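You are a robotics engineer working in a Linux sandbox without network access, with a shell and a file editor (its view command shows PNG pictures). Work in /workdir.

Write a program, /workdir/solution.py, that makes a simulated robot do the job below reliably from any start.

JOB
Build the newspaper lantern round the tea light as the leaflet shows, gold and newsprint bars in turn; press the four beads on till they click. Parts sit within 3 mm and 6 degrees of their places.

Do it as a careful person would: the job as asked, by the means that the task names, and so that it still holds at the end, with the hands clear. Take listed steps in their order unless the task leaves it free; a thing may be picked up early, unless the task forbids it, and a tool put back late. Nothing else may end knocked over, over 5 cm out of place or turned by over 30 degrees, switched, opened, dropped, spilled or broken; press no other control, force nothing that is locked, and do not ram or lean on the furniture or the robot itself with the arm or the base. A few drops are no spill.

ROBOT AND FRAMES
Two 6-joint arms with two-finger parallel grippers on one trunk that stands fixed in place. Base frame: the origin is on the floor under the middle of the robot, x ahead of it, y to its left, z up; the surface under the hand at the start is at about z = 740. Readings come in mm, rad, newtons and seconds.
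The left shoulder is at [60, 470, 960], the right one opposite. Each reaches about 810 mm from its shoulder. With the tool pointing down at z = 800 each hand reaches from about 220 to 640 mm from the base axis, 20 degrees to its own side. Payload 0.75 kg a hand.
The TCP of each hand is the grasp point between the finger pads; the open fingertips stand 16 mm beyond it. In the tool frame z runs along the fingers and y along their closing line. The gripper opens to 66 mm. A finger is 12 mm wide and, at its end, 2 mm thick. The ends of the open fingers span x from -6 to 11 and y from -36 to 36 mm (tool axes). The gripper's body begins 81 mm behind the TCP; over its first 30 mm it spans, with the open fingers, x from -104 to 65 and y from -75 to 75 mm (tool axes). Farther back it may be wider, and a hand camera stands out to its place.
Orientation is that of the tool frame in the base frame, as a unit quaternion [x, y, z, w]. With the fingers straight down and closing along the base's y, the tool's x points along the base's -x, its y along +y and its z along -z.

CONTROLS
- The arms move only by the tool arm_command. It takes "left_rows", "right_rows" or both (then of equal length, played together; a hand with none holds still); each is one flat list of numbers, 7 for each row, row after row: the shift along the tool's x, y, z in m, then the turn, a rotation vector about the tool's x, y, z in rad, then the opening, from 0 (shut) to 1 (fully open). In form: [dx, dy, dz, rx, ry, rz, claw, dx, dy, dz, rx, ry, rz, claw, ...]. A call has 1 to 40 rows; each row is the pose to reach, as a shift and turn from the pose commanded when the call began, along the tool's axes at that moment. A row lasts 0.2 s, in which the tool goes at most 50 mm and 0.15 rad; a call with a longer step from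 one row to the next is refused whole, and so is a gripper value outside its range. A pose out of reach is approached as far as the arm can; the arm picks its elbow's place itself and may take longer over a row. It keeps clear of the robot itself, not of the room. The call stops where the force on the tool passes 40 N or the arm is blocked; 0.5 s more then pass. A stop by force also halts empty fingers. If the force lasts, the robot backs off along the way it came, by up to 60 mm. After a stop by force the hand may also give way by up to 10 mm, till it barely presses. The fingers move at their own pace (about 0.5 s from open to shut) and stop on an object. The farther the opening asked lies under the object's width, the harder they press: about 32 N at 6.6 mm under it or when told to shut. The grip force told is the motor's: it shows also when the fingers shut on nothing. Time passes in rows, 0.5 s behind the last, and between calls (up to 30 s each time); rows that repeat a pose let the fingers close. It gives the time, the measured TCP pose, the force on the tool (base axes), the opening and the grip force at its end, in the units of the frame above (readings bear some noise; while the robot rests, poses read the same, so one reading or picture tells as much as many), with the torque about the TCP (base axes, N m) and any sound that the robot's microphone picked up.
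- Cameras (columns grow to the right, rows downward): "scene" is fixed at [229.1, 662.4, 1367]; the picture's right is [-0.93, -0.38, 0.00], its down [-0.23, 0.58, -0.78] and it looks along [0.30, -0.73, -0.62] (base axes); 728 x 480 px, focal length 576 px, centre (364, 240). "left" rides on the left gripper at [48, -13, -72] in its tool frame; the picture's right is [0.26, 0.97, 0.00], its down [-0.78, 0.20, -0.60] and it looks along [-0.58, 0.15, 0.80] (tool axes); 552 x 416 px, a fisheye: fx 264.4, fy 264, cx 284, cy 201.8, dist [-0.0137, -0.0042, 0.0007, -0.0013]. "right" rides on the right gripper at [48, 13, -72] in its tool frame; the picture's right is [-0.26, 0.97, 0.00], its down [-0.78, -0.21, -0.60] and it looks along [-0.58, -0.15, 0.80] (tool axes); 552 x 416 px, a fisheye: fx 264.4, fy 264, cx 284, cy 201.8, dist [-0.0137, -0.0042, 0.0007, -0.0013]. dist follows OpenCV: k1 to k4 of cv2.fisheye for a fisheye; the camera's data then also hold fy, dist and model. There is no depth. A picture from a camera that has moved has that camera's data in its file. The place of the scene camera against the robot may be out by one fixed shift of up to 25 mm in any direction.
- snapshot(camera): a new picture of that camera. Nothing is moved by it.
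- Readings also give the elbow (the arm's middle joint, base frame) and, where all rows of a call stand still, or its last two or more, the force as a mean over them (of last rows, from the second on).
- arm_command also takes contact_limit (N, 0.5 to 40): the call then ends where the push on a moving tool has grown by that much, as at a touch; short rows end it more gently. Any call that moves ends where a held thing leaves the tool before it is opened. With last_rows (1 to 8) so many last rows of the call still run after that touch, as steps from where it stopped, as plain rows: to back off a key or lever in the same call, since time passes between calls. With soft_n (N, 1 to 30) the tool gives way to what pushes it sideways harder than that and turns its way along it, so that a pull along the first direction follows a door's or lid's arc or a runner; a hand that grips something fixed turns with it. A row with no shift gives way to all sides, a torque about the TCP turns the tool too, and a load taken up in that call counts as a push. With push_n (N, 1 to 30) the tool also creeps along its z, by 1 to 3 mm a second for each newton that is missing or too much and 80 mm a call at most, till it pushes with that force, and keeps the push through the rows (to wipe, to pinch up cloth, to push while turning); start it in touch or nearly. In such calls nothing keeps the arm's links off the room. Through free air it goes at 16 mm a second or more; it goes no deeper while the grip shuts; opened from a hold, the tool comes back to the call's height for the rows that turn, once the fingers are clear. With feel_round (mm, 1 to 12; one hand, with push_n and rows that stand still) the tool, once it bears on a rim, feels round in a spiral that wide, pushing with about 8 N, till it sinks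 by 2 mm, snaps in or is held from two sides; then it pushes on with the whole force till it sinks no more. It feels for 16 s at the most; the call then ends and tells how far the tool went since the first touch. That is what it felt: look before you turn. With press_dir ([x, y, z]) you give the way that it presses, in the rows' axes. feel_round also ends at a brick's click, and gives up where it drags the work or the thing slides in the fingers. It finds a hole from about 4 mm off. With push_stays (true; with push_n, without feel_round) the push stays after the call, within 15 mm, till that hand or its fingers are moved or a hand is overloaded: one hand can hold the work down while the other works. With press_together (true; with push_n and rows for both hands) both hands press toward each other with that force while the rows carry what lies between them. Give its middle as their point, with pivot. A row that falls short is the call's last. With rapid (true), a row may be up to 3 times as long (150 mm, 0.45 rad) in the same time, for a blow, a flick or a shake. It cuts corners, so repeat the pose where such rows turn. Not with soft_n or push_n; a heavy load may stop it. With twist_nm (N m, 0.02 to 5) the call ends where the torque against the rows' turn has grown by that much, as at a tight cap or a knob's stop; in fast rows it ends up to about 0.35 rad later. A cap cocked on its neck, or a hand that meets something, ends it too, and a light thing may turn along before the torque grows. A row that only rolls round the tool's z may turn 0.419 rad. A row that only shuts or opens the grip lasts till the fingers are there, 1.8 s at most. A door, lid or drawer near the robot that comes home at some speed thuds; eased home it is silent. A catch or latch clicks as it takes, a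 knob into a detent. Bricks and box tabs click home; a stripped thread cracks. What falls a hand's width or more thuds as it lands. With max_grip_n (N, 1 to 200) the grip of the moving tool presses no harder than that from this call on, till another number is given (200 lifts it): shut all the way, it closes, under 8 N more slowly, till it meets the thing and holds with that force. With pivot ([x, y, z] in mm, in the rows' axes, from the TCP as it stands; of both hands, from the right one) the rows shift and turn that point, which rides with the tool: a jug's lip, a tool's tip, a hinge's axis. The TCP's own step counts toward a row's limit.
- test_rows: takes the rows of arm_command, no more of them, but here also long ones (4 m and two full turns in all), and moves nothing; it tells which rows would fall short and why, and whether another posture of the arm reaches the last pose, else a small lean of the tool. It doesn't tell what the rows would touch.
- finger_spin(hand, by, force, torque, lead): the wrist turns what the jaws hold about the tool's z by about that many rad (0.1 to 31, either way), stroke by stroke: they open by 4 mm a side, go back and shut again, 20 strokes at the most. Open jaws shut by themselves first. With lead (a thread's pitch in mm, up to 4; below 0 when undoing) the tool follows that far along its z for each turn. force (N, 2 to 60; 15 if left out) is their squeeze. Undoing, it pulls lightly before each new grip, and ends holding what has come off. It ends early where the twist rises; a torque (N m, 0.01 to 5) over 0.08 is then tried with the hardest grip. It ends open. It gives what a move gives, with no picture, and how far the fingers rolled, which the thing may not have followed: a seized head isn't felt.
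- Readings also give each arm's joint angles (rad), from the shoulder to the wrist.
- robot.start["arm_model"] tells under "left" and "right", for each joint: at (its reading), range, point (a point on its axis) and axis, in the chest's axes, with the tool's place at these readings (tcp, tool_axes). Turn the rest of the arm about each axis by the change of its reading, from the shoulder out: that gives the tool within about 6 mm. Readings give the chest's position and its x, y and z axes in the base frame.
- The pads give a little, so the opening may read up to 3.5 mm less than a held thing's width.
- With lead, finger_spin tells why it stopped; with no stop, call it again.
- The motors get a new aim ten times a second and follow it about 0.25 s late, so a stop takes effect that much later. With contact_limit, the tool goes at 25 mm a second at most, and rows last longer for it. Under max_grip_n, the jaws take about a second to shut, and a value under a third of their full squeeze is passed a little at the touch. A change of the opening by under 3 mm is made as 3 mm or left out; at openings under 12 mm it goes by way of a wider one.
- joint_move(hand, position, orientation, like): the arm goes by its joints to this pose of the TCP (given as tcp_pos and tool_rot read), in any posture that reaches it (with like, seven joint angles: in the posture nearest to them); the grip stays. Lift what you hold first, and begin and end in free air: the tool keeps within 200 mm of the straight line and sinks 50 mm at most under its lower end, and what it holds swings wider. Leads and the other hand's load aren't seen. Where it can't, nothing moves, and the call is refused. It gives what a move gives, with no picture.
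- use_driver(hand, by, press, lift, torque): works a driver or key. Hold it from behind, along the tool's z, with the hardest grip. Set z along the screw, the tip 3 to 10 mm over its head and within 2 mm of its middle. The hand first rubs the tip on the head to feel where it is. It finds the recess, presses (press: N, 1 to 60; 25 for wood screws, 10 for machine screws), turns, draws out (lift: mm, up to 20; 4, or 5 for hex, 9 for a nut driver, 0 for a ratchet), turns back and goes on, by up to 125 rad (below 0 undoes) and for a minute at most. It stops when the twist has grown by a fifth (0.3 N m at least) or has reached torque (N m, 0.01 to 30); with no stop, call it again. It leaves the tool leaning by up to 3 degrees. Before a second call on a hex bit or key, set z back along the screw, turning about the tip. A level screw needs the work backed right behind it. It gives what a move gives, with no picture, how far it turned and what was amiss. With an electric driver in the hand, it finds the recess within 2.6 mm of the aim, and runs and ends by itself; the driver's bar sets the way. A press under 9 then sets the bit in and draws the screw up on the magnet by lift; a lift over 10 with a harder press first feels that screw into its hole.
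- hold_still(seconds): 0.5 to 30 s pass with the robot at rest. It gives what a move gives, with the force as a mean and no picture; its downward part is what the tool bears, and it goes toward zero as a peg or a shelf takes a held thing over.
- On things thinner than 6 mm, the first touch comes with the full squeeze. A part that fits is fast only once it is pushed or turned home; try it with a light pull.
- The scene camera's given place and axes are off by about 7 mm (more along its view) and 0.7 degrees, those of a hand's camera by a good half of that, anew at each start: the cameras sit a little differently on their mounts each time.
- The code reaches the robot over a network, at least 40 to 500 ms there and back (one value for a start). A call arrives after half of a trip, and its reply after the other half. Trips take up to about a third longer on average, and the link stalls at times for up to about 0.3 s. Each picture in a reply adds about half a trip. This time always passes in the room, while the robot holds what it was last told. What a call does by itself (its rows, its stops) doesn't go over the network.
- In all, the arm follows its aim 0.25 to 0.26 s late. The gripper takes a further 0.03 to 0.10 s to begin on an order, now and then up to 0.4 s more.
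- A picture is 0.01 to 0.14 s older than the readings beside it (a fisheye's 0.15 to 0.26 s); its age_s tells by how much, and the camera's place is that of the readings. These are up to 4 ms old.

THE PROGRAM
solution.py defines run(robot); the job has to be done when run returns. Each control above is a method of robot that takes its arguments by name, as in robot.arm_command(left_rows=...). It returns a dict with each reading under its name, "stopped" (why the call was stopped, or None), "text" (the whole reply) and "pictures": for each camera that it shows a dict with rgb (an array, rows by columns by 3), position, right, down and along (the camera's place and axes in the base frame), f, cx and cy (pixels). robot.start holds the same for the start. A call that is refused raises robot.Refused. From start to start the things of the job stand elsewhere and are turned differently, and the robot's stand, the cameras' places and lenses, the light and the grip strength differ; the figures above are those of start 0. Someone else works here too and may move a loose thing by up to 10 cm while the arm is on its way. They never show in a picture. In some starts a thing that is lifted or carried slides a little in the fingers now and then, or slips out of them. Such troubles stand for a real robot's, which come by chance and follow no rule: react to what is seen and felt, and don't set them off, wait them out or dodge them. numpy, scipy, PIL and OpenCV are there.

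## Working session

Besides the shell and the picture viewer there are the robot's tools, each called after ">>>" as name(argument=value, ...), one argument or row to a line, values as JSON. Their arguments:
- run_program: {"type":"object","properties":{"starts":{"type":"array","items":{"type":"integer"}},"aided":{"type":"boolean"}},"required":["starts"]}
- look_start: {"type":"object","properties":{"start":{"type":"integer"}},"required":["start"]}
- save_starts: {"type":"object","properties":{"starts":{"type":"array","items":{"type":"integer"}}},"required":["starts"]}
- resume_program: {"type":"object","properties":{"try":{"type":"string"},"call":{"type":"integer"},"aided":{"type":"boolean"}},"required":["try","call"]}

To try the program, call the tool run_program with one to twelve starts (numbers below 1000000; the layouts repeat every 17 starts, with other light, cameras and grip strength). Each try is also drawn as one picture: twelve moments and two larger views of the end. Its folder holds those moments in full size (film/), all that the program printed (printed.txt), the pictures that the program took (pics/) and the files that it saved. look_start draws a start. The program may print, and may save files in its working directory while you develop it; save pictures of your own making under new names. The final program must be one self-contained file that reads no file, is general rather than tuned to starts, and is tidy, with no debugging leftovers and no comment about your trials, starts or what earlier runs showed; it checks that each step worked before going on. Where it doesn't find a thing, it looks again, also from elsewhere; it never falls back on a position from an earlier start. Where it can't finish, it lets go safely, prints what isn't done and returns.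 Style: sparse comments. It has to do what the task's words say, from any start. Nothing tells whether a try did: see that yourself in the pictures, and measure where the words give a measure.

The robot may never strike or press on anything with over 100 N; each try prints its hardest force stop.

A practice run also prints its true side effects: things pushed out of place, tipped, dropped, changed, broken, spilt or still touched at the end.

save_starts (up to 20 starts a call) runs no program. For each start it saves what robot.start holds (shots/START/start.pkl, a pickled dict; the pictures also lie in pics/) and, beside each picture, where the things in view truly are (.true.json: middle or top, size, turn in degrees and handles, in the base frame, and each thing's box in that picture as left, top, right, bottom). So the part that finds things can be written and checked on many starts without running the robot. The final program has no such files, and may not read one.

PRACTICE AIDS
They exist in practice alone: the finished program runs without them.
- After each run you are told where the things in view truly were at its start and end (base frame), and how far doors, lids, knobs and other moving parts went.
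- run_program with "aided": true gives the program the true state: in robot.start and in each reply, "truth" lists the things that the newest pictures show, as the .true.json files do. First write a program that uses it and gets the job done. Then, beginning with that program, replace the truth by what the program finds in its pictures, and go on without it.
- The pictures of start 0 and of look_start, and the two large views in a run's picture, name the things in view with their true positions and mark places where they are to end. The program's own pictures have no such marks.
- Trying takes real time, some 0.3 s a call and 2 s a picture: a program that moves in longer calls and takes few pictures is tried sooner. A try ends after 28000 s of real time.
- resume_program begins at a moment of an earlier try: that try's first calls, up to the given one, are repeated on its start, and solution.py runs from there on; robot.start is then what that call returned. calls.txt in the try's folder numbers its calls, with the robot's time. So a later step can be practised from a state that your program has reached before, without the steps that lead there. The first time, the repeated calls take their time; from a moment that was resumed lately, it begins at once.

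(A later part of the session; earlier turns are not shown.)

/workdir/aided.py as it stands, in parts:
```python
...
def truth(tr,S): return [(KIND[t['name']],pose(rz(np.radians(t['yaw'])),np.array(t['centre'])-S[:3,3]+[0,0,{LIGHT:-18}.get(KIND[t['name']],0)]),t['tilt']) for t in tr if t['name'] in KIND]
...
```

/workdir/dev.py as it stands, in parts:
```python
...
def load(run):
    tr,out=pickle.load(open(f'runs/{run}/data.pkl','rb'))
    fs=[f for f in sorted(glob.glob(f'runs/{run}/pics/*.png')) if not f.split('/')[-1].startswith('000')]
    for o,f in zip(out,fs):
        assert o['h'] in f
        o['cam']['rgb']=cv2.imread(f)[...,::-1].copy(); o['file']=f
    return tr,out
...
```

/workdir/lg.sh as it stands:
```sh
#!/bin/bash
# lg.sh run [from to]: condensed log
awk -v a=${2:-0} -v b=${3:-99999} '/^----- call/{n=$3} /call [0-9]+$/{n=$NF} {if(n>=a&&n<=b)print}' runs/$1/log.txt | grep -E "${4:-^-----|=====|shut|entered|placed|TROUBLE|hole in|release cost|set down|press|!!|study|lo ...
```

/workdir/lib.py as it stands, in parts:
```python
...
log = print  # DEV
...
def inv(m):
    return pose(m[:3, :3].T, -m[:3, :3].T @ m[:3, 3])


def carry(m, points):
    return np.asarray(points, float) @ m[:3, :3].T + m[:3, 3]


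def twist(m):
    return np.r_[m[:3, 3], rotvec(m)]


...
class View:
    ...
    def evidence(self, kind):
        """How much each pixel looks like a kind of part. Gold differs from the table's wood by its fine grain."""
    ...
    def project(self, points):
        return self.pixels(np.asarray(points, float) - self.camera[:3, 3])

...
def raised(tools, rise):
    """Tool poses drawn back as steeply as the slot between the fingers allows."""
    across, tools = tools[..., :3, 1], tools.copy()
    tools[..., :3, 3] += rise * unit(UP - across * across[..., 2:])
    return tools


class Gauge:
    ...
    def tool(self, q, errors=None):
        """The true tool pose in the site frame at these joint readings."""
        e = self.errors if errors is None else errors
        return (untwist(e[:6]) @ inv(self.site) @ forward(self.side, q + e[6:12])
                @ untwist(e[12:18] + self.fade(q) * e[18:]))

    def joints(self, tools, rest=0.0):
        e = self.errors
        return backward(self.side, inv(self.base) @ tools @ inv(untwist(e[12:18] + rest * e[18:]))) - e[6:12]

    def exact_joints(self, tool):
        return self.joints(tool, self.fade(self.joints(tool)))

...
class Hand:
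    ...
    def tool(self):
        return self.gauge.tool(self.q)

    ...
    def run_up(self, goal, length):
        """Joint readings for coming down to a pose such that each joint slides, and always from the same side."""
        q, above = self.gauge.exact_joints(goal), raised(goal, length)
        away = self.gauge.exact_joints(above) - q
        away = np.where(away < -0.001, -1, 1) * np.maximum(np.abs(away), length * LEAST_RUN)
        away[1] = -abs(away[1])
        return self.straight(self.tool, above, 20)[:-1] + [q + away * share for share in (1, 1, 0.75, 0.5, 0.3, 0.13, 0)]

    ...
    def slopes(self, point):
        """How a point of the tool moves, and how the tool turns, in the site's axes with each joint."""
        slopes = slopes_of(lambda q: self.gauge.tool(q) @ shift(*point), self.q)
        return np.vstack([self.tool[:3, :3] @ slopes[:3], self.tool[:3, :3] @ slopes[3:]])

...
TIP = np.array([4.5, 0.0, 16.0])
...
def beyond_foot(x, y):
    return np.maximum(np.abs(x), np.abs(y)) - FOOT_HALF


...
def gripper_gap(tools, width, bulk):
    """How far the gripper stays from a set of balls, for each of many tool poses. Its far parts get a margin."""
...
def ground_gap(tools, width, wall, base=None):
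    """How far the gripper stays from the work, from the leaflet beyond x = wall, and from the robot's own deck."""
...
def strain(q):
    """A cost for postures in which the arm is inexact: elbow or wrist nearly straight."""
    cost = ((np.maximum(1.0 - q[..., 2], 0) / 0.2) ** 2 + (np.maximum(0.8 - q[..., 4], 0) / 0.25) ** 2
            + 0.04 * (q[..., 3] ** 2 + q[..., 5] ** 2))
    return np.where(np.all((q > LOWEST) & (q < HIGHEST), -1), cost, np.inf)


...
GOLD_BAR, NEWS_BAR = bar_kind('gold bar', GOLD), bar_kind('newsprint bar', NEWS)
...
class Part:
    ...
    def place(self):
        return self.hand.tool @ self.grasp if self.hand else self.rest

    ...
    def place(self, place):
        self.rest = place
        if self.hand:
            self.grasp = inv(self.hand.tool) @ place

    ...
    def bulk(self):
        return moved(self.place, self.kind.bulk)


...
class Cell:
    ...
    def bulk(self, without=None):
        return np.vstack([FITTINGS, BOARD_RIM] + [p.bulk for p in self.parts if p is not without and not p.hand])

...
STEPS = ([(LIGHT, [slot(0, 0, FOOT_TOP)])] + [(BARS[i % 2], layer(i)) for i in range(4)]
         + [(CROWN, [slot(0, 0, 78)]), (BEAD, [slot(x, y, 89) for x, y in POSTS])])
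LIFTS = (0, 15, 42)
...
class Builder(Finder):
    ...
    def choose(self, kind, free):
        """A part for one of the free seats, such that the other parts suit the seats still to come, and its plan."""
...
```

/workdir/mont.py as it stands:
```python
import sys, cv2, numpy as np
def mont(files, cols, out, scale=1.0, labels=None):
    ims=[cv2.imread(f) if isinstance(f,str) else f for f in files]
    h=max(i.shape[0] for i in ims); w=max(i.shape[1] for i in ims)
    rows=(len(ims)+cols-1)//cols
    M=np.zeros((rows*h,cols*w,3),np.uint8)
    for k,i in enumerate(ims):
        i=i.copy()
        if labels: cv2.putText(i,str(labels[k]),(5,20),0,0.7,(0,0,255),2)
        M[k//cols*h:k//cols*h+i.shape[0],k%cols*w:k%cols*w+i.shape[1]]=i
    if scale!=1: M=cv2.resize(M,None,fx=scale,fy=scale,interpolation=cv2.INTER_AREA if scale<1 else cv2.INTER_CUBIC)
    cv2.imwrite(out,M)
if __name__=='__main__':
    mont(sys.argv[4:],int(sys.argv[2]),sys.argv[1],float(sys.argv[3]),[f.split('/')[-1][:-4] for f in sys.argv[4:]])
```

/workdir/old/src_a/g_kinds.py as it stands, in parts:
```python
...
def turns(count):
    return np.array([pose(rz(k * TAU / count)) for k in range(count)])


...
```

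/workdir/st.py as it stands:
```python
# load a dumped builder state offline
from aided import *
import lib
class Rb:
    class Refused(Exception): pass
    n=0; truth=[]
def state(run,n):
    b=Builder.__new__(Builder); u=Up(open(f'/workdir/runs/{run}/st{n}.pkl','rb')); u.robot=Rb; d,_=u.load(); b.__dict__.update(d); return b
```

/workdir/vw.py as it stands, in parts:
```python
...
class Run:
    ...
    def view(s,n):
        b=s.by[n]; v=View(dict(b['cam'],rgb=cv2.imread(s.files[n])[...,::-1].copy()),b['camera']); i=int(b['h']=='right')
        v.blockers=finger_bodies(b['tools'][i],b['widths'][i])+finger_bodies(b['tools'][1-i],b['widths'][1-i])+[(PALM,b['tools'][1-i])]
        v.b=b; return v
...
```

```bash
cd /workdir && ./lg.sh 036_start94 88 205 '^-----|=====|shut|TROUBLE|set down|lose|lies news|study|closer|confirm|settle|held up|there|fit news|TRUE' | cut -c1-140 | head -90
```

```text
 [ 39.26 0.13 110.04] TRUE [ 40. 1. 110.] yaw -90 tilt 1 call 88
 [ 38.97 0.21 109.08] TRUE [ 40. 1. 110.] yaw -90 tilt 1 call 88
 [ 38.95 0.19 109.21] TRUE [ 40. 1. 110.] yaw -90 tilt 1 call 88
 [ 39. 0.21 109.22] TRUE [ 40. 1. 110.] yaw -90 tilt 1 call 88
 [ 39.02 0.13 109.98] TRUE [ 40. 1. 110.] yaw -90 tilt 1 call 88
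 [ 39.22 0.15 109.85] TRUE [ 40. 1. 110.] yaw -90 tilt 1 call 88
 settle [ 0.34 0.1 -1.06]
 [ 41.12 0.7 100.74] TRUE [ 42. 2. 100.] yaw -90 tilt 1 call 91
 [ 41.22 0.7 100.94] TRUE [ 42. 2. 100.] yaw -90 tilt 1 call 91
 [ 41.06 0.71 100.67] TRUE [ 42. 2. 100.] yaw -90 tilt 1 call 91
 [ 41.06 0.71 100.67] TRUE [ 42. 2. 100.] yaw -90 tilt 1 call 91
 [ 41.25 0.67 100.91] TRUE [ 42. 2. 100.] yaw -90 tilt 1 call 91
 [ 41.07 0.7 100.67] TRUE [ 42. 2. 100.] yaw -90 tilt 1 call 91
 [41.84 0.49 88.4 ] TRUE [42. 1. 87.] yaw -90 tilt 1 call 94
 [41.87 0.48 88.37] TRUE [42. 1. 87.] yaw -90 tilt 1 call 94
 [41.78 0.5 88.32] TRUE [42. 1. 87.] yaw -90 tilt 1 call 94
 [42.01 0.46 88.67] TRUE [42. 1. 87.] yaw -90 tilt 1 call 94
 [41.8 0.5 88.31] TRUE [42. 1. 87.] yaw -90 tilt 1 call 94
 [41.87 0.48 88.38] TRUE [42. 1. 87.] yaw -90 tilt 1 call 94
----- call 97 sim 208 real 380
 [42.52 0.32 24.94] TRUE [42. 1. 25.] yaw -90 tilt 0 call 99
----- call 99 sim 208 real 384
===== newsprint bar 0.4 right 0 [ -64. -114.8 7. -0. 0. 0.03] [ 0. 0. -4.51 -0.16 0. 3.14]
 fit newsprint bar [-0.89 -1.69 0. -0.02 -0.01 -0.49] 0.87 151
 [ -64.84 -116.52 7. ] TRUE [ -64. -115. 7.] yaw 1 tilt 0 call 102
 settle [ 2.24 4.76 10.3 ]
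 settle [ 2.45 4.57 10.32]
 held up 10.72
 settle [-1.14 -3.47 1.95]
 settle [ 0.13 -1.27 0.86]
 fit newsprint bar [ 0.07 -0.47 0.01 -0.01 -0.01 0.23] 0.82 141
 [ -64.77 -116.98 7.01] TRUE [ -64. -115. 7.] yaw 1 tilt 0 call 108
 there 0.37 -6.81 1
 lose TRUE [ -64. -115. 7.] yaw 1 tilt 0
TROUBLE a newsprint bar could not be reached
 lies newsprint bar [ -64. -115.2 7. ] yaw 2 tilt 0 TRUE [ -64. -115. 7.] yaw 1 tilt 0
----- call 114 sim 244 real 428
 study newsprint bar 1.56 [-76. 258.3 7. -0. 0. 0.37]
 lies newsprint bar [-76. 258.3 7. ] yaw 21 tilt 0 TRUE [-76. 258. 7.] yaw 21 tilt 0
===== newsprint bar 2.1 left 0 [-76. 258.3 7. -0. 0. 0.37] [ 0. 0. -2.23 0. 0.6 0. ]
 fit newsprint bar [-0.29 0.22 0.01 -0.01 0. -0.11] 0.9 122
 [-76.35 258.4 7.01] TRUE [-76. 258. 7.] yaw 21 tilt 0 call 120
 settle [0.21 0.39 0.47]
 fit newsprint bar [ 0.17 -0.1 0.04 -0.02 0.01 -0.05] 0.85 159
 [-76.15 258.37 7.05] TRUE [-76. 258. 7.] yaw 21 tilt 0 call 123
 there -1.87 1.46 1
 shut 4.9 [ 0.62 -0.43 0.39 0.27 0.16 -0.03]
 fit newsprint bar [-0.3 -0.18 2.18 0.07 -0.38 -0.51] 0.82 132
 [ -0.5 40.92 112.48] TRUE [ 0. 42. 111.] yaw 180 tilt 1 call 129
 settle [-0.53 -0.05 -0.98]
 fit newsprint bar [ 0.04 -0.04 -0.11 0.13 0.08 -0.14] 0.8 124
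 [ -1.05 42.97 100.27] TRUE [ 0. 44. 99.] yaw -180 tilt 1 call 132
 fit newsprint bar [ 0.06 0.03 -0.05 -0.04 -0.08 -0.04] 0.75 125
 [-0.26 42.53 87.9 ] TRUE [ 1. 44. 86.] yaw -180 tilt 1 call 135
 fit newsprint bar [ 0.06 0.03 -0.05 -0.04 -0.08 -0.04] 0.74 125
 [-0.26 42.53 87.9 ] TRUE [ 1. 44. 86.] yaw -180 tilt 1 call 135
 fit newsprint bar [ 0.06 0.03 -0.05 -0.03 -0.08 -0.04] 0.74 126
 [-0.26 42.54 87.9 ] TRUE [ 1. 44. 86.] yaw -180 tilt 1 call 135
 fit newsprint bar [ 0.06 0.03 -0.05 -0.04 -0.08 -0.04] 0.74 126
 [-0.26 42.53 87.91] TRUE [ 1. 44. 86.] yaw -180 tilt 1 call 135
 fit newsprint bar [ 0.05 0.03 -0.05 -0.04 -0.08 -0.04] 0.74 125
 [-0.25 42.54 87.91] TRUE [ 1. 44. 86.] yaw -180 tilt 1 call 135
 fit newsprint bar [ 0.06 0.03 -0.05 -0.03 -0.08 -0.04] 0.74 125
 [-0.26 42.54 87.9 ] TRUE [ 1. 44. 86.] yaw -180 tilt 1 call 135
----- call 138 sim 308 real 521
 fit newsprint bar [ 0.15 -0.22 1.36 -0.31 0.11 -0.03] 0.94 96
 [-0.11 42.28 40.38] TRUE [ 0. 43. 39.] yaw 180 tilt 0 call 140
----- call 140 sim 308 real 525
===== newsprint bar 0.4 right 0 [ -64. -115.2 7. -0. 0. 0.04] [ 0. 0. -4.51 -0.16 0. 3.14]
 fit newsprint bar [-0.68 -1.16 -0. -0. -0. -1.2 ] 0.94 185
 [ -64.63 -116.38 7. ] TRUE [ -64. -115. 7.] yaw 1 tilt 0 call 143
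 settle [ 3.21 5.58 10.46]
 settle [ 3.29 5.2 10.58]
 held up 10.98
 settle [-2.72 -4.11 2.54]
 settle [-2.14 -2.04 0.74]
 fit newsprint bar [-0.29 -0.44 -0.02 -0.01 -0.01 0.21] 0.81 144
 [ -64.91 -116.83 6.98] TRUE [ -64. -115. 7.] yaw 1 tilt 0 call 149
 there -1.62 -6.96 1
 lose TRUE [ -64. -115. 7.] yaw 1 tilt 0
TROUBLE a newsprint bar could not be reached
 lies newsprint bar [ -64. -115.2 7. ] yaw 1 tilt 0 TRUE [ -64. -115. 7.] yaw 1 tilt 0
----- call 155 sim 345 real 573
===== newsprint bar 0.4 right 0 [ -64. -115.2 7. -0. 0. 0.01] [ 0. 0. -4.51 -0.16 0. 3.14]
 fit newsprint bar [-0.75 -1.25 -0.01 -0.02 -0.01 0.24] 0.91 159
 [ -64.73 -116.46 6.99] TRUE [ -64. -115. 7.] yaw 1 tilt 0 call 157
 settle [ 2.5 4.87 10.5 ]
 settle [ 2.56 4.63 10.53]
 held up 10.93
 settle [-2.18 -3.17 1.34]
```

```bash
cd /workdir && cat > t64.py <<'E'
from st import *
import lib; lib.log=lambda *a:None
b=state('036_start94',99)
part,plan=b.choose(NEWS_BAR,STEPS[2][1])
cost,hand,hold,grip=plan; goal=part.place@grip
print(hand.name,twist(part.place),hand.gauge.exact_joints(goal))
hand.q=hand.gauge.exact_joints(raised(goal,42))
path=hand.run_up(goal,9)
q=path[-1]
for p in path: print((p-q)*1000,carry(hand.gauge.tool(p),TIP)-carry(goal,TIP))
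hand.q=q
print(hand.slopes(TIP)[:3]/1000)
E
python t64.py; ./lg.sh 036_start94 0 800 '=====|settle' | awk '/=====/{print; n=0; next} n++<1' | cut -c1-100 | head -60 | paste - - | cut -c1-150
```

```text
right [ -64.   -114.8     7.     -0.      0.      0.03] [ 0.77  0.58  1.77 -0.13  0.72 -2.29]
[  0.27 -56.01  -6.18   6.6   61.88  -8.91] [-0.   0.  25.5]
[  4.05 -20.2   -9.9    8.1   21.46  -8.1 ] [ 0.77  4.35 10.98]
[  4.05 -20.2   -9.9    8.1   21.46  -8.1 ] [ 0.77  4.35 10.98]
[  3.04 -15.15  -7.43   6.07  16.1   -6.08] [0.6  3.28 8.22]
[  2.03 -10.1   -4.95   4.05  10.73  -4.05] [0.42 2.19 5.47]
[ 1.21 -6.06 -2.97  2.43  6.44 -2.43] [0.26 1.32 3.28]
[ 0.53 -2.63 -1.29  1.05  2.79 -1.05] [0.12 0.57 1.42]
[0. 0. 0. 0. 0. 0.] [-0.  0.  0.]
[[-0.3  -0.15 -0.31 -0.11 -0.14 -0.  ]
 [ 0.34 -0.14 -0.29  0.09 -0.16 -0.  ]
 [ 0.   -0.45 -0.23 -0.01 -0.02 -0.  ]]
===== tea light 0.2 right 0 [ 61.7 -109.2 0. 0. 0. 0. ] [ 0. 0. 7.49 0.03 -0.1 0.52]	 settle [-1.17 0.05 -1.29]
===== gold bar 0.1 right 0 [ -10.8 -206.8 7. 0. 0. -0.01] [ 0. 0. -5. 0. -0. 0.]	 settle [ 0.83 -0.16 1.69]
===== gold bar 3.2 right 0 [ 96.8 -12.8 7. -0. 0. 1.69] [ 0. 0. -2.23 -0.93 0. 3. ]	 settle [-0.63 0.04 -0.16]
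===== newsprint bar 0.4 right 0 [ -64. -114.8 7. -0. 0. 0.03] [ 0. 0. -4.51 -0.16 0. 3.14]	 settle [ 2.24 4.76 10.3 ]
===== newsprint bar 2.1 left 0 [-76. 258.3 7. -0. 0. 0.37] [ 0. 0. -2.23 0. 0.6 0. ]	 settle [0.21 0.39 0.47]
===== newsprint bar 0.4 right 0 [ -64. -115.2 7. -0. 0. 0.04] [ 0. 0. -4.51 -0.16 0. 3.14]	 settle [ 3.21 5.58 10.46]
===== newsprint bar 0.4 right 0 [ -64. -115.2 7. -0. 0. 0.01] [ 0. 0. -4.51 -0.16 0. 3.14]	 settle [ 2.5 4.87 10.5 ]
===== newsprint bar 0.4 right 0 [ -64. -115.2 7. -0. 0. 0.01] [ 0. 0. -4.51 -0.16 0. 3.14]	 settle [ 2.69 5.37 10.43]
===== newsprint bar 8.1 right 1 [-107.2 -301.4 -2. 1.57 0.04 0.04] [ 0. -3.29 -1.28 -1.2 0.18 -0.12]	 settle [2.36 0.31 1.67]
===== newsprint bar 0.1 right 0 [ -70.8 -224.9 7. -0. 0. 0.15] [ 0. 0. -4.51 0. 0.1 0. ]	 settle [1.02 0.47 2.35]
===== gold bar 0.7 right 0 [-126. 9.9 7. -0. 0. 2.24] [ 0. 0. -3.55 0. 0.3 0. ]	 settle [-0.42 -0.1 0.24]
===== gold bar 1.7 left 0 [-95.2 206. 7. -0. 0. 0.01] [-9. 0. -2.65 0. 0.5 0. ]	 settle [-0.27 0.42 0.17]
===== newsprint bar 3.4 left 0 [ 48. 288.8 4.38 -0.22 0.07 2.51] [18. -0. -2.65 -0.78 0. 3.04]	 settle [ 0.68 -0.7 0.98]
===== newsprint bar 0.4 right 0 [ -64. -115.2 7. -0. 0. 0.01] [-9. 0. -5. 0. -0. 3.14]	 settle [ 2.84 4.93 10.51]
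===== newsprint bar 0.4 right 0 [ -64. -116. 7. -0. 0. 0.01] [-9. 0. -5. 0. -0. 3.14]	 settle [ 2.33 4.79 10.11]
===== newsprint bar 0.5 right 0 [ -63.2 -115.2 7. -0. 0. 0.01] [-9. 0. -5. 0. -0. 3.14]	 settle [0.7 0.42 1.17]
===== newsprint bar 0.7 right 0 [ -63.2 -116. 7. 0. 0. 0. ] [-9. 0. -5. 0. -0. 3.14]	 settle [1.1 0.82 1.19]
===== newsprint bar 0.6 right 0 [ -62.4 -115.2 7. -0. 0. 0.01] [-9. 0. -5. 0. -0. 3.14]	 settle [ 1.98 5.35 10.49]
===== newsprint bar 0.7 right 0 [ -63.2 -115.2 7. 0. 0. 0. ] [-9. 0. -5. 0. -0. 3.14]	 settle [1.68 0.17 0.51]
===== newsprint bar 0.1 right 0 [ -68.8 -151.2 7. -0. 0. 0.53] [ 0. 0. -5. 0. -0. 0.]	 settle [1.43 0.57 1.75]
===== newsprint bar 0.1 right 0 [ -69.7 -150. 7. -0. 0. 0.53] [ 0. 0. -5. 0. -0. 0.]	 settle [1.28 0.23 1.9 ]
===== newsprint bar 0.1 right 0 [ -68.8 -150.8 7. -0. 0. 0.53] [ 0. 0. -5. 0. -0. 0.]	 settle [ 0.83 -0.25 1.4 ]
===== newsprint bar 0.1 right 0 [ -69.7 -151.7 7. -0. 0. 0.53] [ 0. 0. -5. 0. -0. 0.]	 settle [ 1.18 -1.02 0.34]
===== crown 4.0 left 0 [ 26. 128.8 4. 0. 0. 0.07] [-32.5 0. -0.53 -0.47 -0.47 -1.52]	 settle [ 1.24 -0.54 0.77]
===== bead 0.4 right 0 [ 68.26 -206.19 7.99 0. 0. 0. ] [ 0. 0. -3. 0. -0. 0.52]	 settle [0.72 0.01 0.38]
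===== bead 0.4 right 0 [ 104.25 -236.31 7.92 0. 0. 0. ] [ 0.43 0.12 -2.97 0.02 -0.15 0.26]	 settle [ 0.06 -0.82 0.42]
===== bead 0.5 right 0 [ 16.7 -100.78 7.74 0. 0. 0. ] [ 0.12 0.43 -2.97 0.1 -0.13 1.31]	 settle [-0.46 -0.26 -0.52]
===== bead 0.9 right 0 [ 117.28 -197.21 7.94 0. 0. 0. ] [ 0.34 1.26 -2.7 0.29 -0.38 1.29]	 settle [ 0.07 -0.83 -0.45]
```

```bash
cd /workdir && ./lg.sh 036_start97 233 330 '^-----|=====|shut|TROUBLE|set down|lose|lies news|study|closer|confirm|held up|there|find' | cut -c1-140 | sed -n 2,40p; echo; ./lg.sh 036_start91 200 320 '^-----|=====|shut|TROUBLE|set down|lose|lies gold|study|closer|confirm|held up|there|find' | cut -c1-140 | head -50
```

```text
 study newsprint bar 1.4 [ -44.8 -291.1 4.7 0.1 -0.18 1.02]
 lies newsprint bar [ -44.8 -291.1 4.7] yaw 59 tilt 11 TRUE [ -45. -290. 4.] yaw -122 tilt 12
===== newsprint bar 0.7 right 0 [ -44.8 -291.1 4.7 0.1 -0.18 1.02] [-9. 0. -3.55 0. 0.3 0. ]
 there 8.59 6.38 1
 shut 4.8 [-1.07 -0.53 -0.3 0.11 -0.24 0.23]
----- call 266 sim 597 real 965
----- call 268 sim 597 real 970
 lose TRUE [ 59. 294. -2.] yaw 179 tilt 90
TROUBLE a newsprint bar is out of reach
 find newsprint bar 0.57 [207.3 67.6 -5. -0. 0. 1.49]
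 find newsprint bar 0.56 [231.9 34.1 -2. 0.77 1.72 1.72]
 closer 0.24 [236.9 34.1 -2. 0.68 1.8 1.8 ]
 find newsprint bar 0.54 [ 59.1 294. -2. 0.01 2.22 2.22]
 closer 0.63 [ 58.2 293.2 -2. 0.02 2.21 2.21]
 lies newsprint bar [ 58.2 293.2 -2. ] yaw 179 tilt 90 TRUE [ 59. 294. -2.] yaw 179 tilt 90
 find newsprint bar 0.42 [206.8 76.1 -5. -0. 0. 1.49]
----- call 287 sim 661 real 1046
 lose TRUE [ 59. 294. -2.] yaw 179 tilt 90
TROUBLE a newsprint bar is out of reach
 find newsprint bar 0.58 [ 60.8 295.2 -5. -0. 0. 3.12]
 find newsprint bar 0.54 [235. 40.1 -2. 0.66 1.82 1.82]
 closer 0.36 [243.3 31. -2. 0.53 1.91 1.91]
 find newsprint bar 0.53 [ 58.3 294.3 -2. 0.01 2.22 2.22]
 closer 0.69 [ 58.3 293.5 -2. 0.02 2.21 2.21]
 lies newsprint bar [ 58.3 293.5 -2. ] yaw 179 tilt 90 TRUE [ 59. 294. -2.] yaw 179 tilt 90
 find newsprint bar 0.41 [206. 87. -5. -0. 0. 1.52]
----- call 303 sim 702 real 1101
===== newsprint bar 11.2 left 1 [ 58.3 293.5 -2. 0.02 2.21 2.21] [14. -3.29 -1.28 0.25 1.7 2.49]
 held up 3.57
 held up 3.4
 there 14.19 0.58 1
 shut 11.4 [ 0.23 0.81 0.11 0.12 -0.06 0.1 ]
 set down 5.2 [-70. 175. 11.9 0.33 0.53 2.18]
 held up 3.91
 lose TRUE [-72. 171. 7.] yaw 122 tilt 0
TROUBLE a newsprint bar was set down
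 find newsprint bar 1.65 [-72.8 171.7 7. -0. 0. 2.13]
 lies newsprint bar [-72.8 171.7 7. ] yaw 122 tilt 0 TRUE [-72. 171. 7.] yaw 122 tilt 0
 find newsprint bar 0.51 [-76.7 244. 7. -0. 0. 1.1]

----- call 205 sim 484 real 751
===== gold bar 10.0 left 1 [142. 157.8 -2. 1.21 1.21 1.21] [ 0. -3.29 1.28 -1.93 0.13 -0.19]
 confirm 0.36 [141.2 163.6 -2. 1.21 1.21 1.21]
 lose TRUE [141. 159. -2.] yaw -90 tilt 90
TROUBLE a gold bar is not where it was
 find gold bar 0.2 [131.2 201.5 4.3 1.18 1.38 1.54]
 find gold bar 0.28 [160.5 141.3 -2. 0.93 1.57 1.57]
 find gold bar 0.38 [117.3 -80.1 9.69 -0.36 -0.44 1.72]
 find gold bar 0.13 [131.2 203.5 4.3 1.17 1.39 1.55]
----- call 223 sim 527 real 813
TROUBLE no gold bar is to be seen
 find gold bar 0.4 [132.5 209.3 2.33 0.15 -0.1 1.96]
 find gold bar 0.28 [139. 158.5 -2. 1.21 1.2 1.2 ]
 closer 0.4 [142.3 157.7 -2. 1.21 1.2 1.2 ]
 find gold bar 0.27 [132.5 209.3 2.33 0.15 -0.1 1.96]
 closer 0.12 [134.9 218.4 1.89 0.44 0.4 1.84]
 find gold bar 0.23 [129.2 89.5 4.3 1.22 1.11 0.91]
 closer 0.31 [131.7 87. 2.28 -0.1 0.13 1.33]
 find gold bar 0.3 [139.8 158.3 -2. 1.22 1.19 1.19]
 closer 0.44 [142.3 158.3 -2. 1.21 1.21 1.21]
 lies gold bar [142.3 158.3 -2. ] yaw 90 tilt 90 TRUE [141. 159. -2.] yaw -90 tilt 90
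 find gold bar 0.21 [130. 207.7 3.99 0.47 0.4 1.96]
----- call 256 sim 632 real 946
===== gold bar 9.9 left 1 [142.3 158.3 -2. 1.21 1.21 1.21] [ 0. -3.29 1.28 -1.93 0.13 -0.19]
 confirm 0.34 [140.6 164.1 -2. 1.21 1.21 1.21]
 held up 3.15
 confirm 0.32 [142.3 159.1 -2. 1.21 1.2 1.2 ]
 there -1.48 1.7 0.51
 shut 11.7 [ 0.78 -1.56 1.76 -0.15 0.02 -0.02]
 set down 5.9 [-95. 125. 11.54 1.8 -1.99 -0.66]
 lose TRUE [-88. 122. 10.] yaw 83 tilt 90
TROUBLE a gold bar was set down
 find gold bar 0.31 [-84.3 122. 7. -0. 0. 1.48]
 find gold bar 0.39 [-87.6 121.2 10. 1.27 1.11 1.11]
 closer 0.52 [-87.6 122. 10. 1.27 1.11 1.11]
 find gold bar 0.17 [-206.5 86.1 -5. -0. 0. 1.61]
 find gold bar 0.37 [-87.6 121.2 10. 1.27 1.11 1.11]
 closer 0.53 [-87.6 122. 10. 1.27 1.11 1.11]
 lies gold bar [-87.6 122. 10. ] yaw 83 tilt 90 TRUE [-88. 122. 10.] yaw 83 tilt 90
 find gold bar 0.17 [124. 218.7 5.77 0.41 0.38 1.58]
----- call 297 sim 733 real 1115
===== gold bar 14.1 left 1 [-87.6 122. 10. 1.27 1.11 1.11] [-0. -3.29 1.28 0.17 -2.45 -1.68]
 held up 2.22
 confirm 0.35 [-86. 122.52 10. 1.27 1.11 1.11]
 there -1.39 3.96 0.56
 shut 11.7 [ 0.68 0.05 -0.51 -0. -0.18 0.1 ]
 set down 5.8 [-95. 125. 13.93 1.69 -2.44 -0.4 ]
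 lose TRUE [-95. 125. 7.] yaw -113 tilt 0
TROUBLE a gold bar was set down
 find gold bar 1.25 [-94.8 124.3 7. -0. 0. 1.19]
```

```bash
cd /workdir && cat > t65.py <<'E'
import pickle,sys,glob,numpy as np
from aided import *
for f in sorted(glob.glob('runs/02[7-9]*/log.pkl')+glob.glob('runs/03*/log.pkl')):
    book=pickle.load(open(f,'rb')); 
    for i,e in enumerate(book):
        for name,P,h in e['parts']:
            if h and 'bar' in name and e['h']==h and P[2,3]<70 and beyond_foot(*P[:2,3])>10:
                k=int(h=='right'); T=[t for t in truth(e['truth'],e['S']) if t[0].name==name]
                if not T: continue
                t=min(T,key=lambda t:np.linalg.norm((t[1]-P)[:3,3])); G=inv(P)@e['tools'][k]
                later=[t2[2] for e2 in book[i+1:i+4] for t2 in truth(e2['truth'],e2['S']) if t2[0].name==name and np.linalg.norm((t2[1]-P)[:2,3])<25]
                if 6<e['widths'][k]<14: print(f.split('/')[1],e['n'],'w',e['widths'][k],'believed tilt %.0f'%np.degrees(np.arccos(abs(P[2,2]))),'true',t[2],'tool y lean %.0f'%np.degrees(np.arcsin(abs(e['tools'][k][2,1]))),'grip roll %.0f'%np.degrees(np.arcsin(abs(G[2,1]))),'after',later[-1:])
E
python t65.py
```

```text
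027_start40 328 w 11.5 believed tilt 35 true 145 tool y lean 34 grip roll 69 after [180]
031_start64 254 w 11.6 believed tilt 24 true 24 tool y lean 45 grip roll 69 after [0]
034_start72 103 w 11.5 believed tilt 1 true 2 tool y lean 1 grip roll 0 after [0]
034_start72 120 w 11.5 believed tilt 1 true 4 tool y lean 1 grip roll 0 after [0]
035_start101 272 w 11.6 believed tilt 29 true 29 tool y lean 40 grip roll 69 after [0]
036_start91 268 w 10.9 believed tilt 35 true 129 tool y lean 33 grip roll 69 after [90]
036_start91 309 w 11.7 believed tilt 17 true 17 tool y lean 52 grip roll 69 after [0]
036_start94 197 w 11.6 believed tilt 18 true 19 tool y lean 51 grip roll 69 after [0]
036_start97 319 w 10.8 believed tilt 29 true 41 tool y lean 40 grip roll 69 after [0]
```

```bash
cd /workdir && cat > t66.py <<'E'
from st import *
import lib; lib.log=lambda *a:None
b=state('036_start97',268)
part=[p for p in b.parts if p.kind is NEWS_BAR and p.seat is None][0]
print(twist(part.place))
hand=b.hands[0]; bulk=b.bulk()
for hold in part.kind.holds:
    grips=(part.kind.turns[:,None]@hold.grips).reshape(-1,4,4); T=part.place@grips
    st=strain(hand.gauge.joints(T)); ok=st<np.inf
    for w in (hold.wide,hold.wide-4):
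        gg=np.min([gripper_gap(raised(T,r),w,bulk) for r in LIFTS],0); gr=np.min([ground_gap(raised(T,r),w,b.wall,hand.gauge.base) for r in LIFTS],0)
        g=np.where(ok,np.minimum(gg,gr),-99); i=np.argsort(-g)[:4]
        for k in i: print(w,'gap %.1f %.1f strain %.1f'%(gg[k],gr[k],st[k]),'tip',carry(T[k],TIP),'z',T[k][:3,2])
E
python t66.py
```

```text
[ 57.5  293.2   -2.     0.02   2.21   2.21]
19 gap 5.6 -70.0 strain 0.3 tip [ 57.42 289.65  -2.  ] z [ 0.27 -0.96 -0.  ]
19 gap 5.7 -70.0 strain 0.3 tip [ 48.43 289.84  -2.  ] z [ 0.27 -0.96 -0.  ]
19 gap 5.5 -70.0 strain 0.3 tip [ 66.48 291.95  -2.  ] z [ 0.27 -0.96 -0.  ]
19 gap 5.4 -70.0 strain 0.3 tip [ 57.48 292.15  -2.  ] z [ 0.27 -0.96 -0.  ]
15 gap 3.6 -70.0 strain 0.3 tip [ 57.42 289.65  -2.  ] z [ 0.27 -0.96 -0.  ]
15 gap 3.7 -70.0 strain 0.3 tip [ 48.43 289.84  -2.  ] z [ 0.27 -0.96 -0.  ]
15 gap 3.5 -70.0 strain 0.3 tip [ 66.48 291.95  -2.  ] z [ 0.27 -0.96 -0.  ]
15 gap 3.4 -70.0 strain 0.3 tip [ 57.48 292.15  -2.  ] z [ 0.27 -0.96 -0.  ]
24 gap 0.0 0.1 strain 1.7 tip [ 43.48 292.22  -5.29] z [ 0.19 -0.36 -0.91]
24 gap 0.0 0.1 strain 1.2 tip [ 43.48 292.22  -5.29] z [ 0.19 -0.36 -0.91]
24 gap 0.1 -0.5 strain 0.0 tip [ 43.48 292.22  -5.29] z [-0.21 -0.35 -0.91]
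24 gap -0.1 -0.5 strain 0.0 tip [ 43.47 291.87  -6.19] z [-0.01 -0.36 -0.93]
20 gap 1.9 4.6 strain 0.0 tip [ 43.48 292.22  -5.29] z [-0.21 -0.35 -0.91]
20 gap 1.9 5.4 strain 1.7 tip [ 43.48 292.22  -5.29] z [ 0.19 -0.36 -0.91]
20 gap 1.9 5.5 strain 1.2 tip [ 43.48 292.22  -5.29] z [ 0.19 -0.36 -0.91]
20 gap 1.8 2.2 strain 0.0 tip [ 43.47 291.75  -5.06] z [-0.21 -0.48 -0.85]
33 gap -3.8 -11.8 strain 0.1 tip [ 15.47 292.37  -2.  ] z [-0.37 -0.82 -0.44]
33 gap 3.0 -11.8 strain 0.4 tip [ 15.47 292.37  -2.  ] z [ 0.33 -0.83 -0.44]
33 gap -4.1 -13.2 strain 0.1 tip [ 15.49 293.12  -2.  ] z [-0.46 -0.69 -0.56]
33 gap -4.1 -13.2 strain 0.1 tip [ 99.47 291.31  -2.  ] z [ 0.43 -0.71 -0.56]
29 gap -3.5 -10.7 strain 0.1 tip [ 15.47 292.37  -2.  ] z [-0.37 -0.82 -0.44]
29 gap 1.6 -10.7 strain 0.4 tip [ 15.47 292.37  -2.  ] z [ 0.33 -0.83 -0.44]
29 gap -4.1 -13.2 strain 0.1 tip [ 15.49 293.12  -2.  ] z [-0.46 -0.69 -0.56]
29 gap -4.1 -13.2 strain 0.1 tip [ 99.47 291.31  -2.  ] z [ 0.43 -0.71 -0.56]
```

```bash
cd /workdir && cat > t67.py <<'E'
import sys
from vw import *
ims=[]
for a in sys.argv[1:]:
    run,n,x,y=a.split(':'); R=Run(run); v=R.view(int(n)); p=np.array([float(x),float(y),-2])
    px=v.project(p); r=75; s=3
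    M=np.array([[s,0,s*(r-px[0])],[0,s,s*(r-px[1])]])
    ims.append(cv2.warpAffine(v.rgb[...,::-1].astype('u1'),M,(2*r*s,2*r*s),flags=cv2.INTER_CUBIC))
    ims.append(cv2.cvtColor(cv2.warpAffine((255*v.evidence(GOLD_BAR)).astype('u1'),M,(2*r*s,2*r*s)),cv2.COLOR_GRAY2BGR))
mont(ims,4,'v/a.png',1)
E
grep -n "snapshot" runs/036_start91/calls.txt | awk '$1~/:2[45][0-9]$/' | cut -d: -f2 | cut -d' ' -f1 | tr '\n' ' '; grep "snapshot" runs/035_start101/calls.txt | awk '$1>255&&$1<270{printf $1" "}'; python t67.py 036_start91:254:141:159 036_start91:256:141:159 035_start101:261:47:304 035_start101:263:47:304
```

```text
241 244 246 248 250 252 254 256 258 257 259 261 263 265 268 
```

View /workdir/v/a.png

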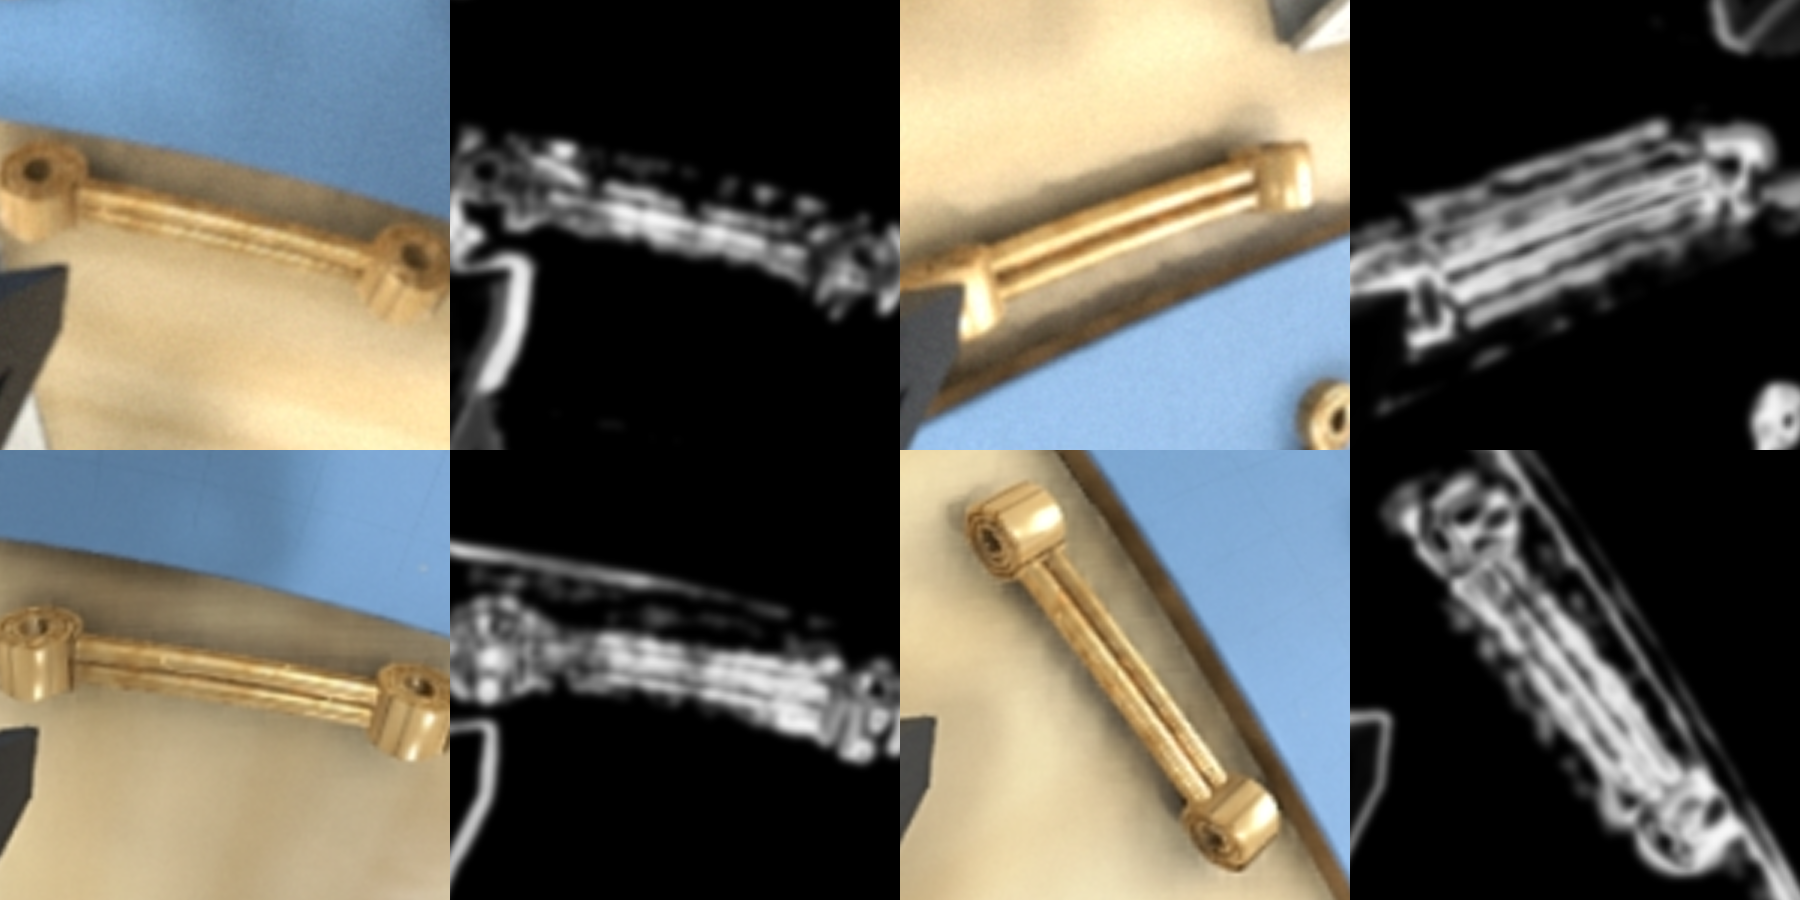

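```bash
cd /workdir; ls; wc -l src/*.py
```

```text
__pycache__
a.pkl
aided.py
an1.py
an2.py
an3.py
an4.py
an5.py
an6.py
b.pkl
beads.pkl
build.py
d1.txt
d2.txt
dev.py
dry.py
e1.py
e2.py
e3.py
e4.py
e5.py
e6.py
e7.py
e8.py
ed.py
err.pkl
final.py
kin.py
lg.sh
lib.py
mkbeads.py
mont.py
old
pics
runs
shots
show.py
sm.sh
solution.py
src
st.py
start0
sv.py
t1.py
t10.py
t11.py
t12.py
t13.py
t14.py
t15.py
t16.py
t17.py
t18.py
t19.py
t2.py
t20.py
t21.py
t22.py
t23.py
t24.py
t25.py
t26.py
t27.py
t28.py
t29.py
t3.py
t30.pkl
t30.py
t31.py
t32.pkl
t32.py
t33.py
t34.py
t35.pkl
t35.py
t36.py
t37.py
t38.py
t39.py
t4.py
t40.py
t41.py
t42.py
t43.py
t44.py
t45.py
t46.py
t47.py
t48.py
t49.py
t5.py
t50.py
t51.py
t52.py
t53.py
t54.py
t55.py
t56.py
t57.py
t58.py
t59.py
t6.py
t60.py
t61.py
t62.py
t63.py
t64.py
t65.py
t66.py
t67.py
t7.py
t8.py
t9.py
tm.py
tm2.py
v
vw.py
x_b2.py
x_back.py
x_bars.py
x_beads.py
x_creep.py
x_full.py
x_noise.py
x_part.py
xp.py
   106 src/a_base.py
   144 src/b_solids.py
    37 src/c_models.py
   170 src/d_view.py
   255 src/e_arm.py
    98 src/f_room.py
   130 src/g_kinds.py
   209 src/h_see.py
   223 src/i_cell.py
   120 src/j_find.py
   508 src/k_job.py
  2000 total
```

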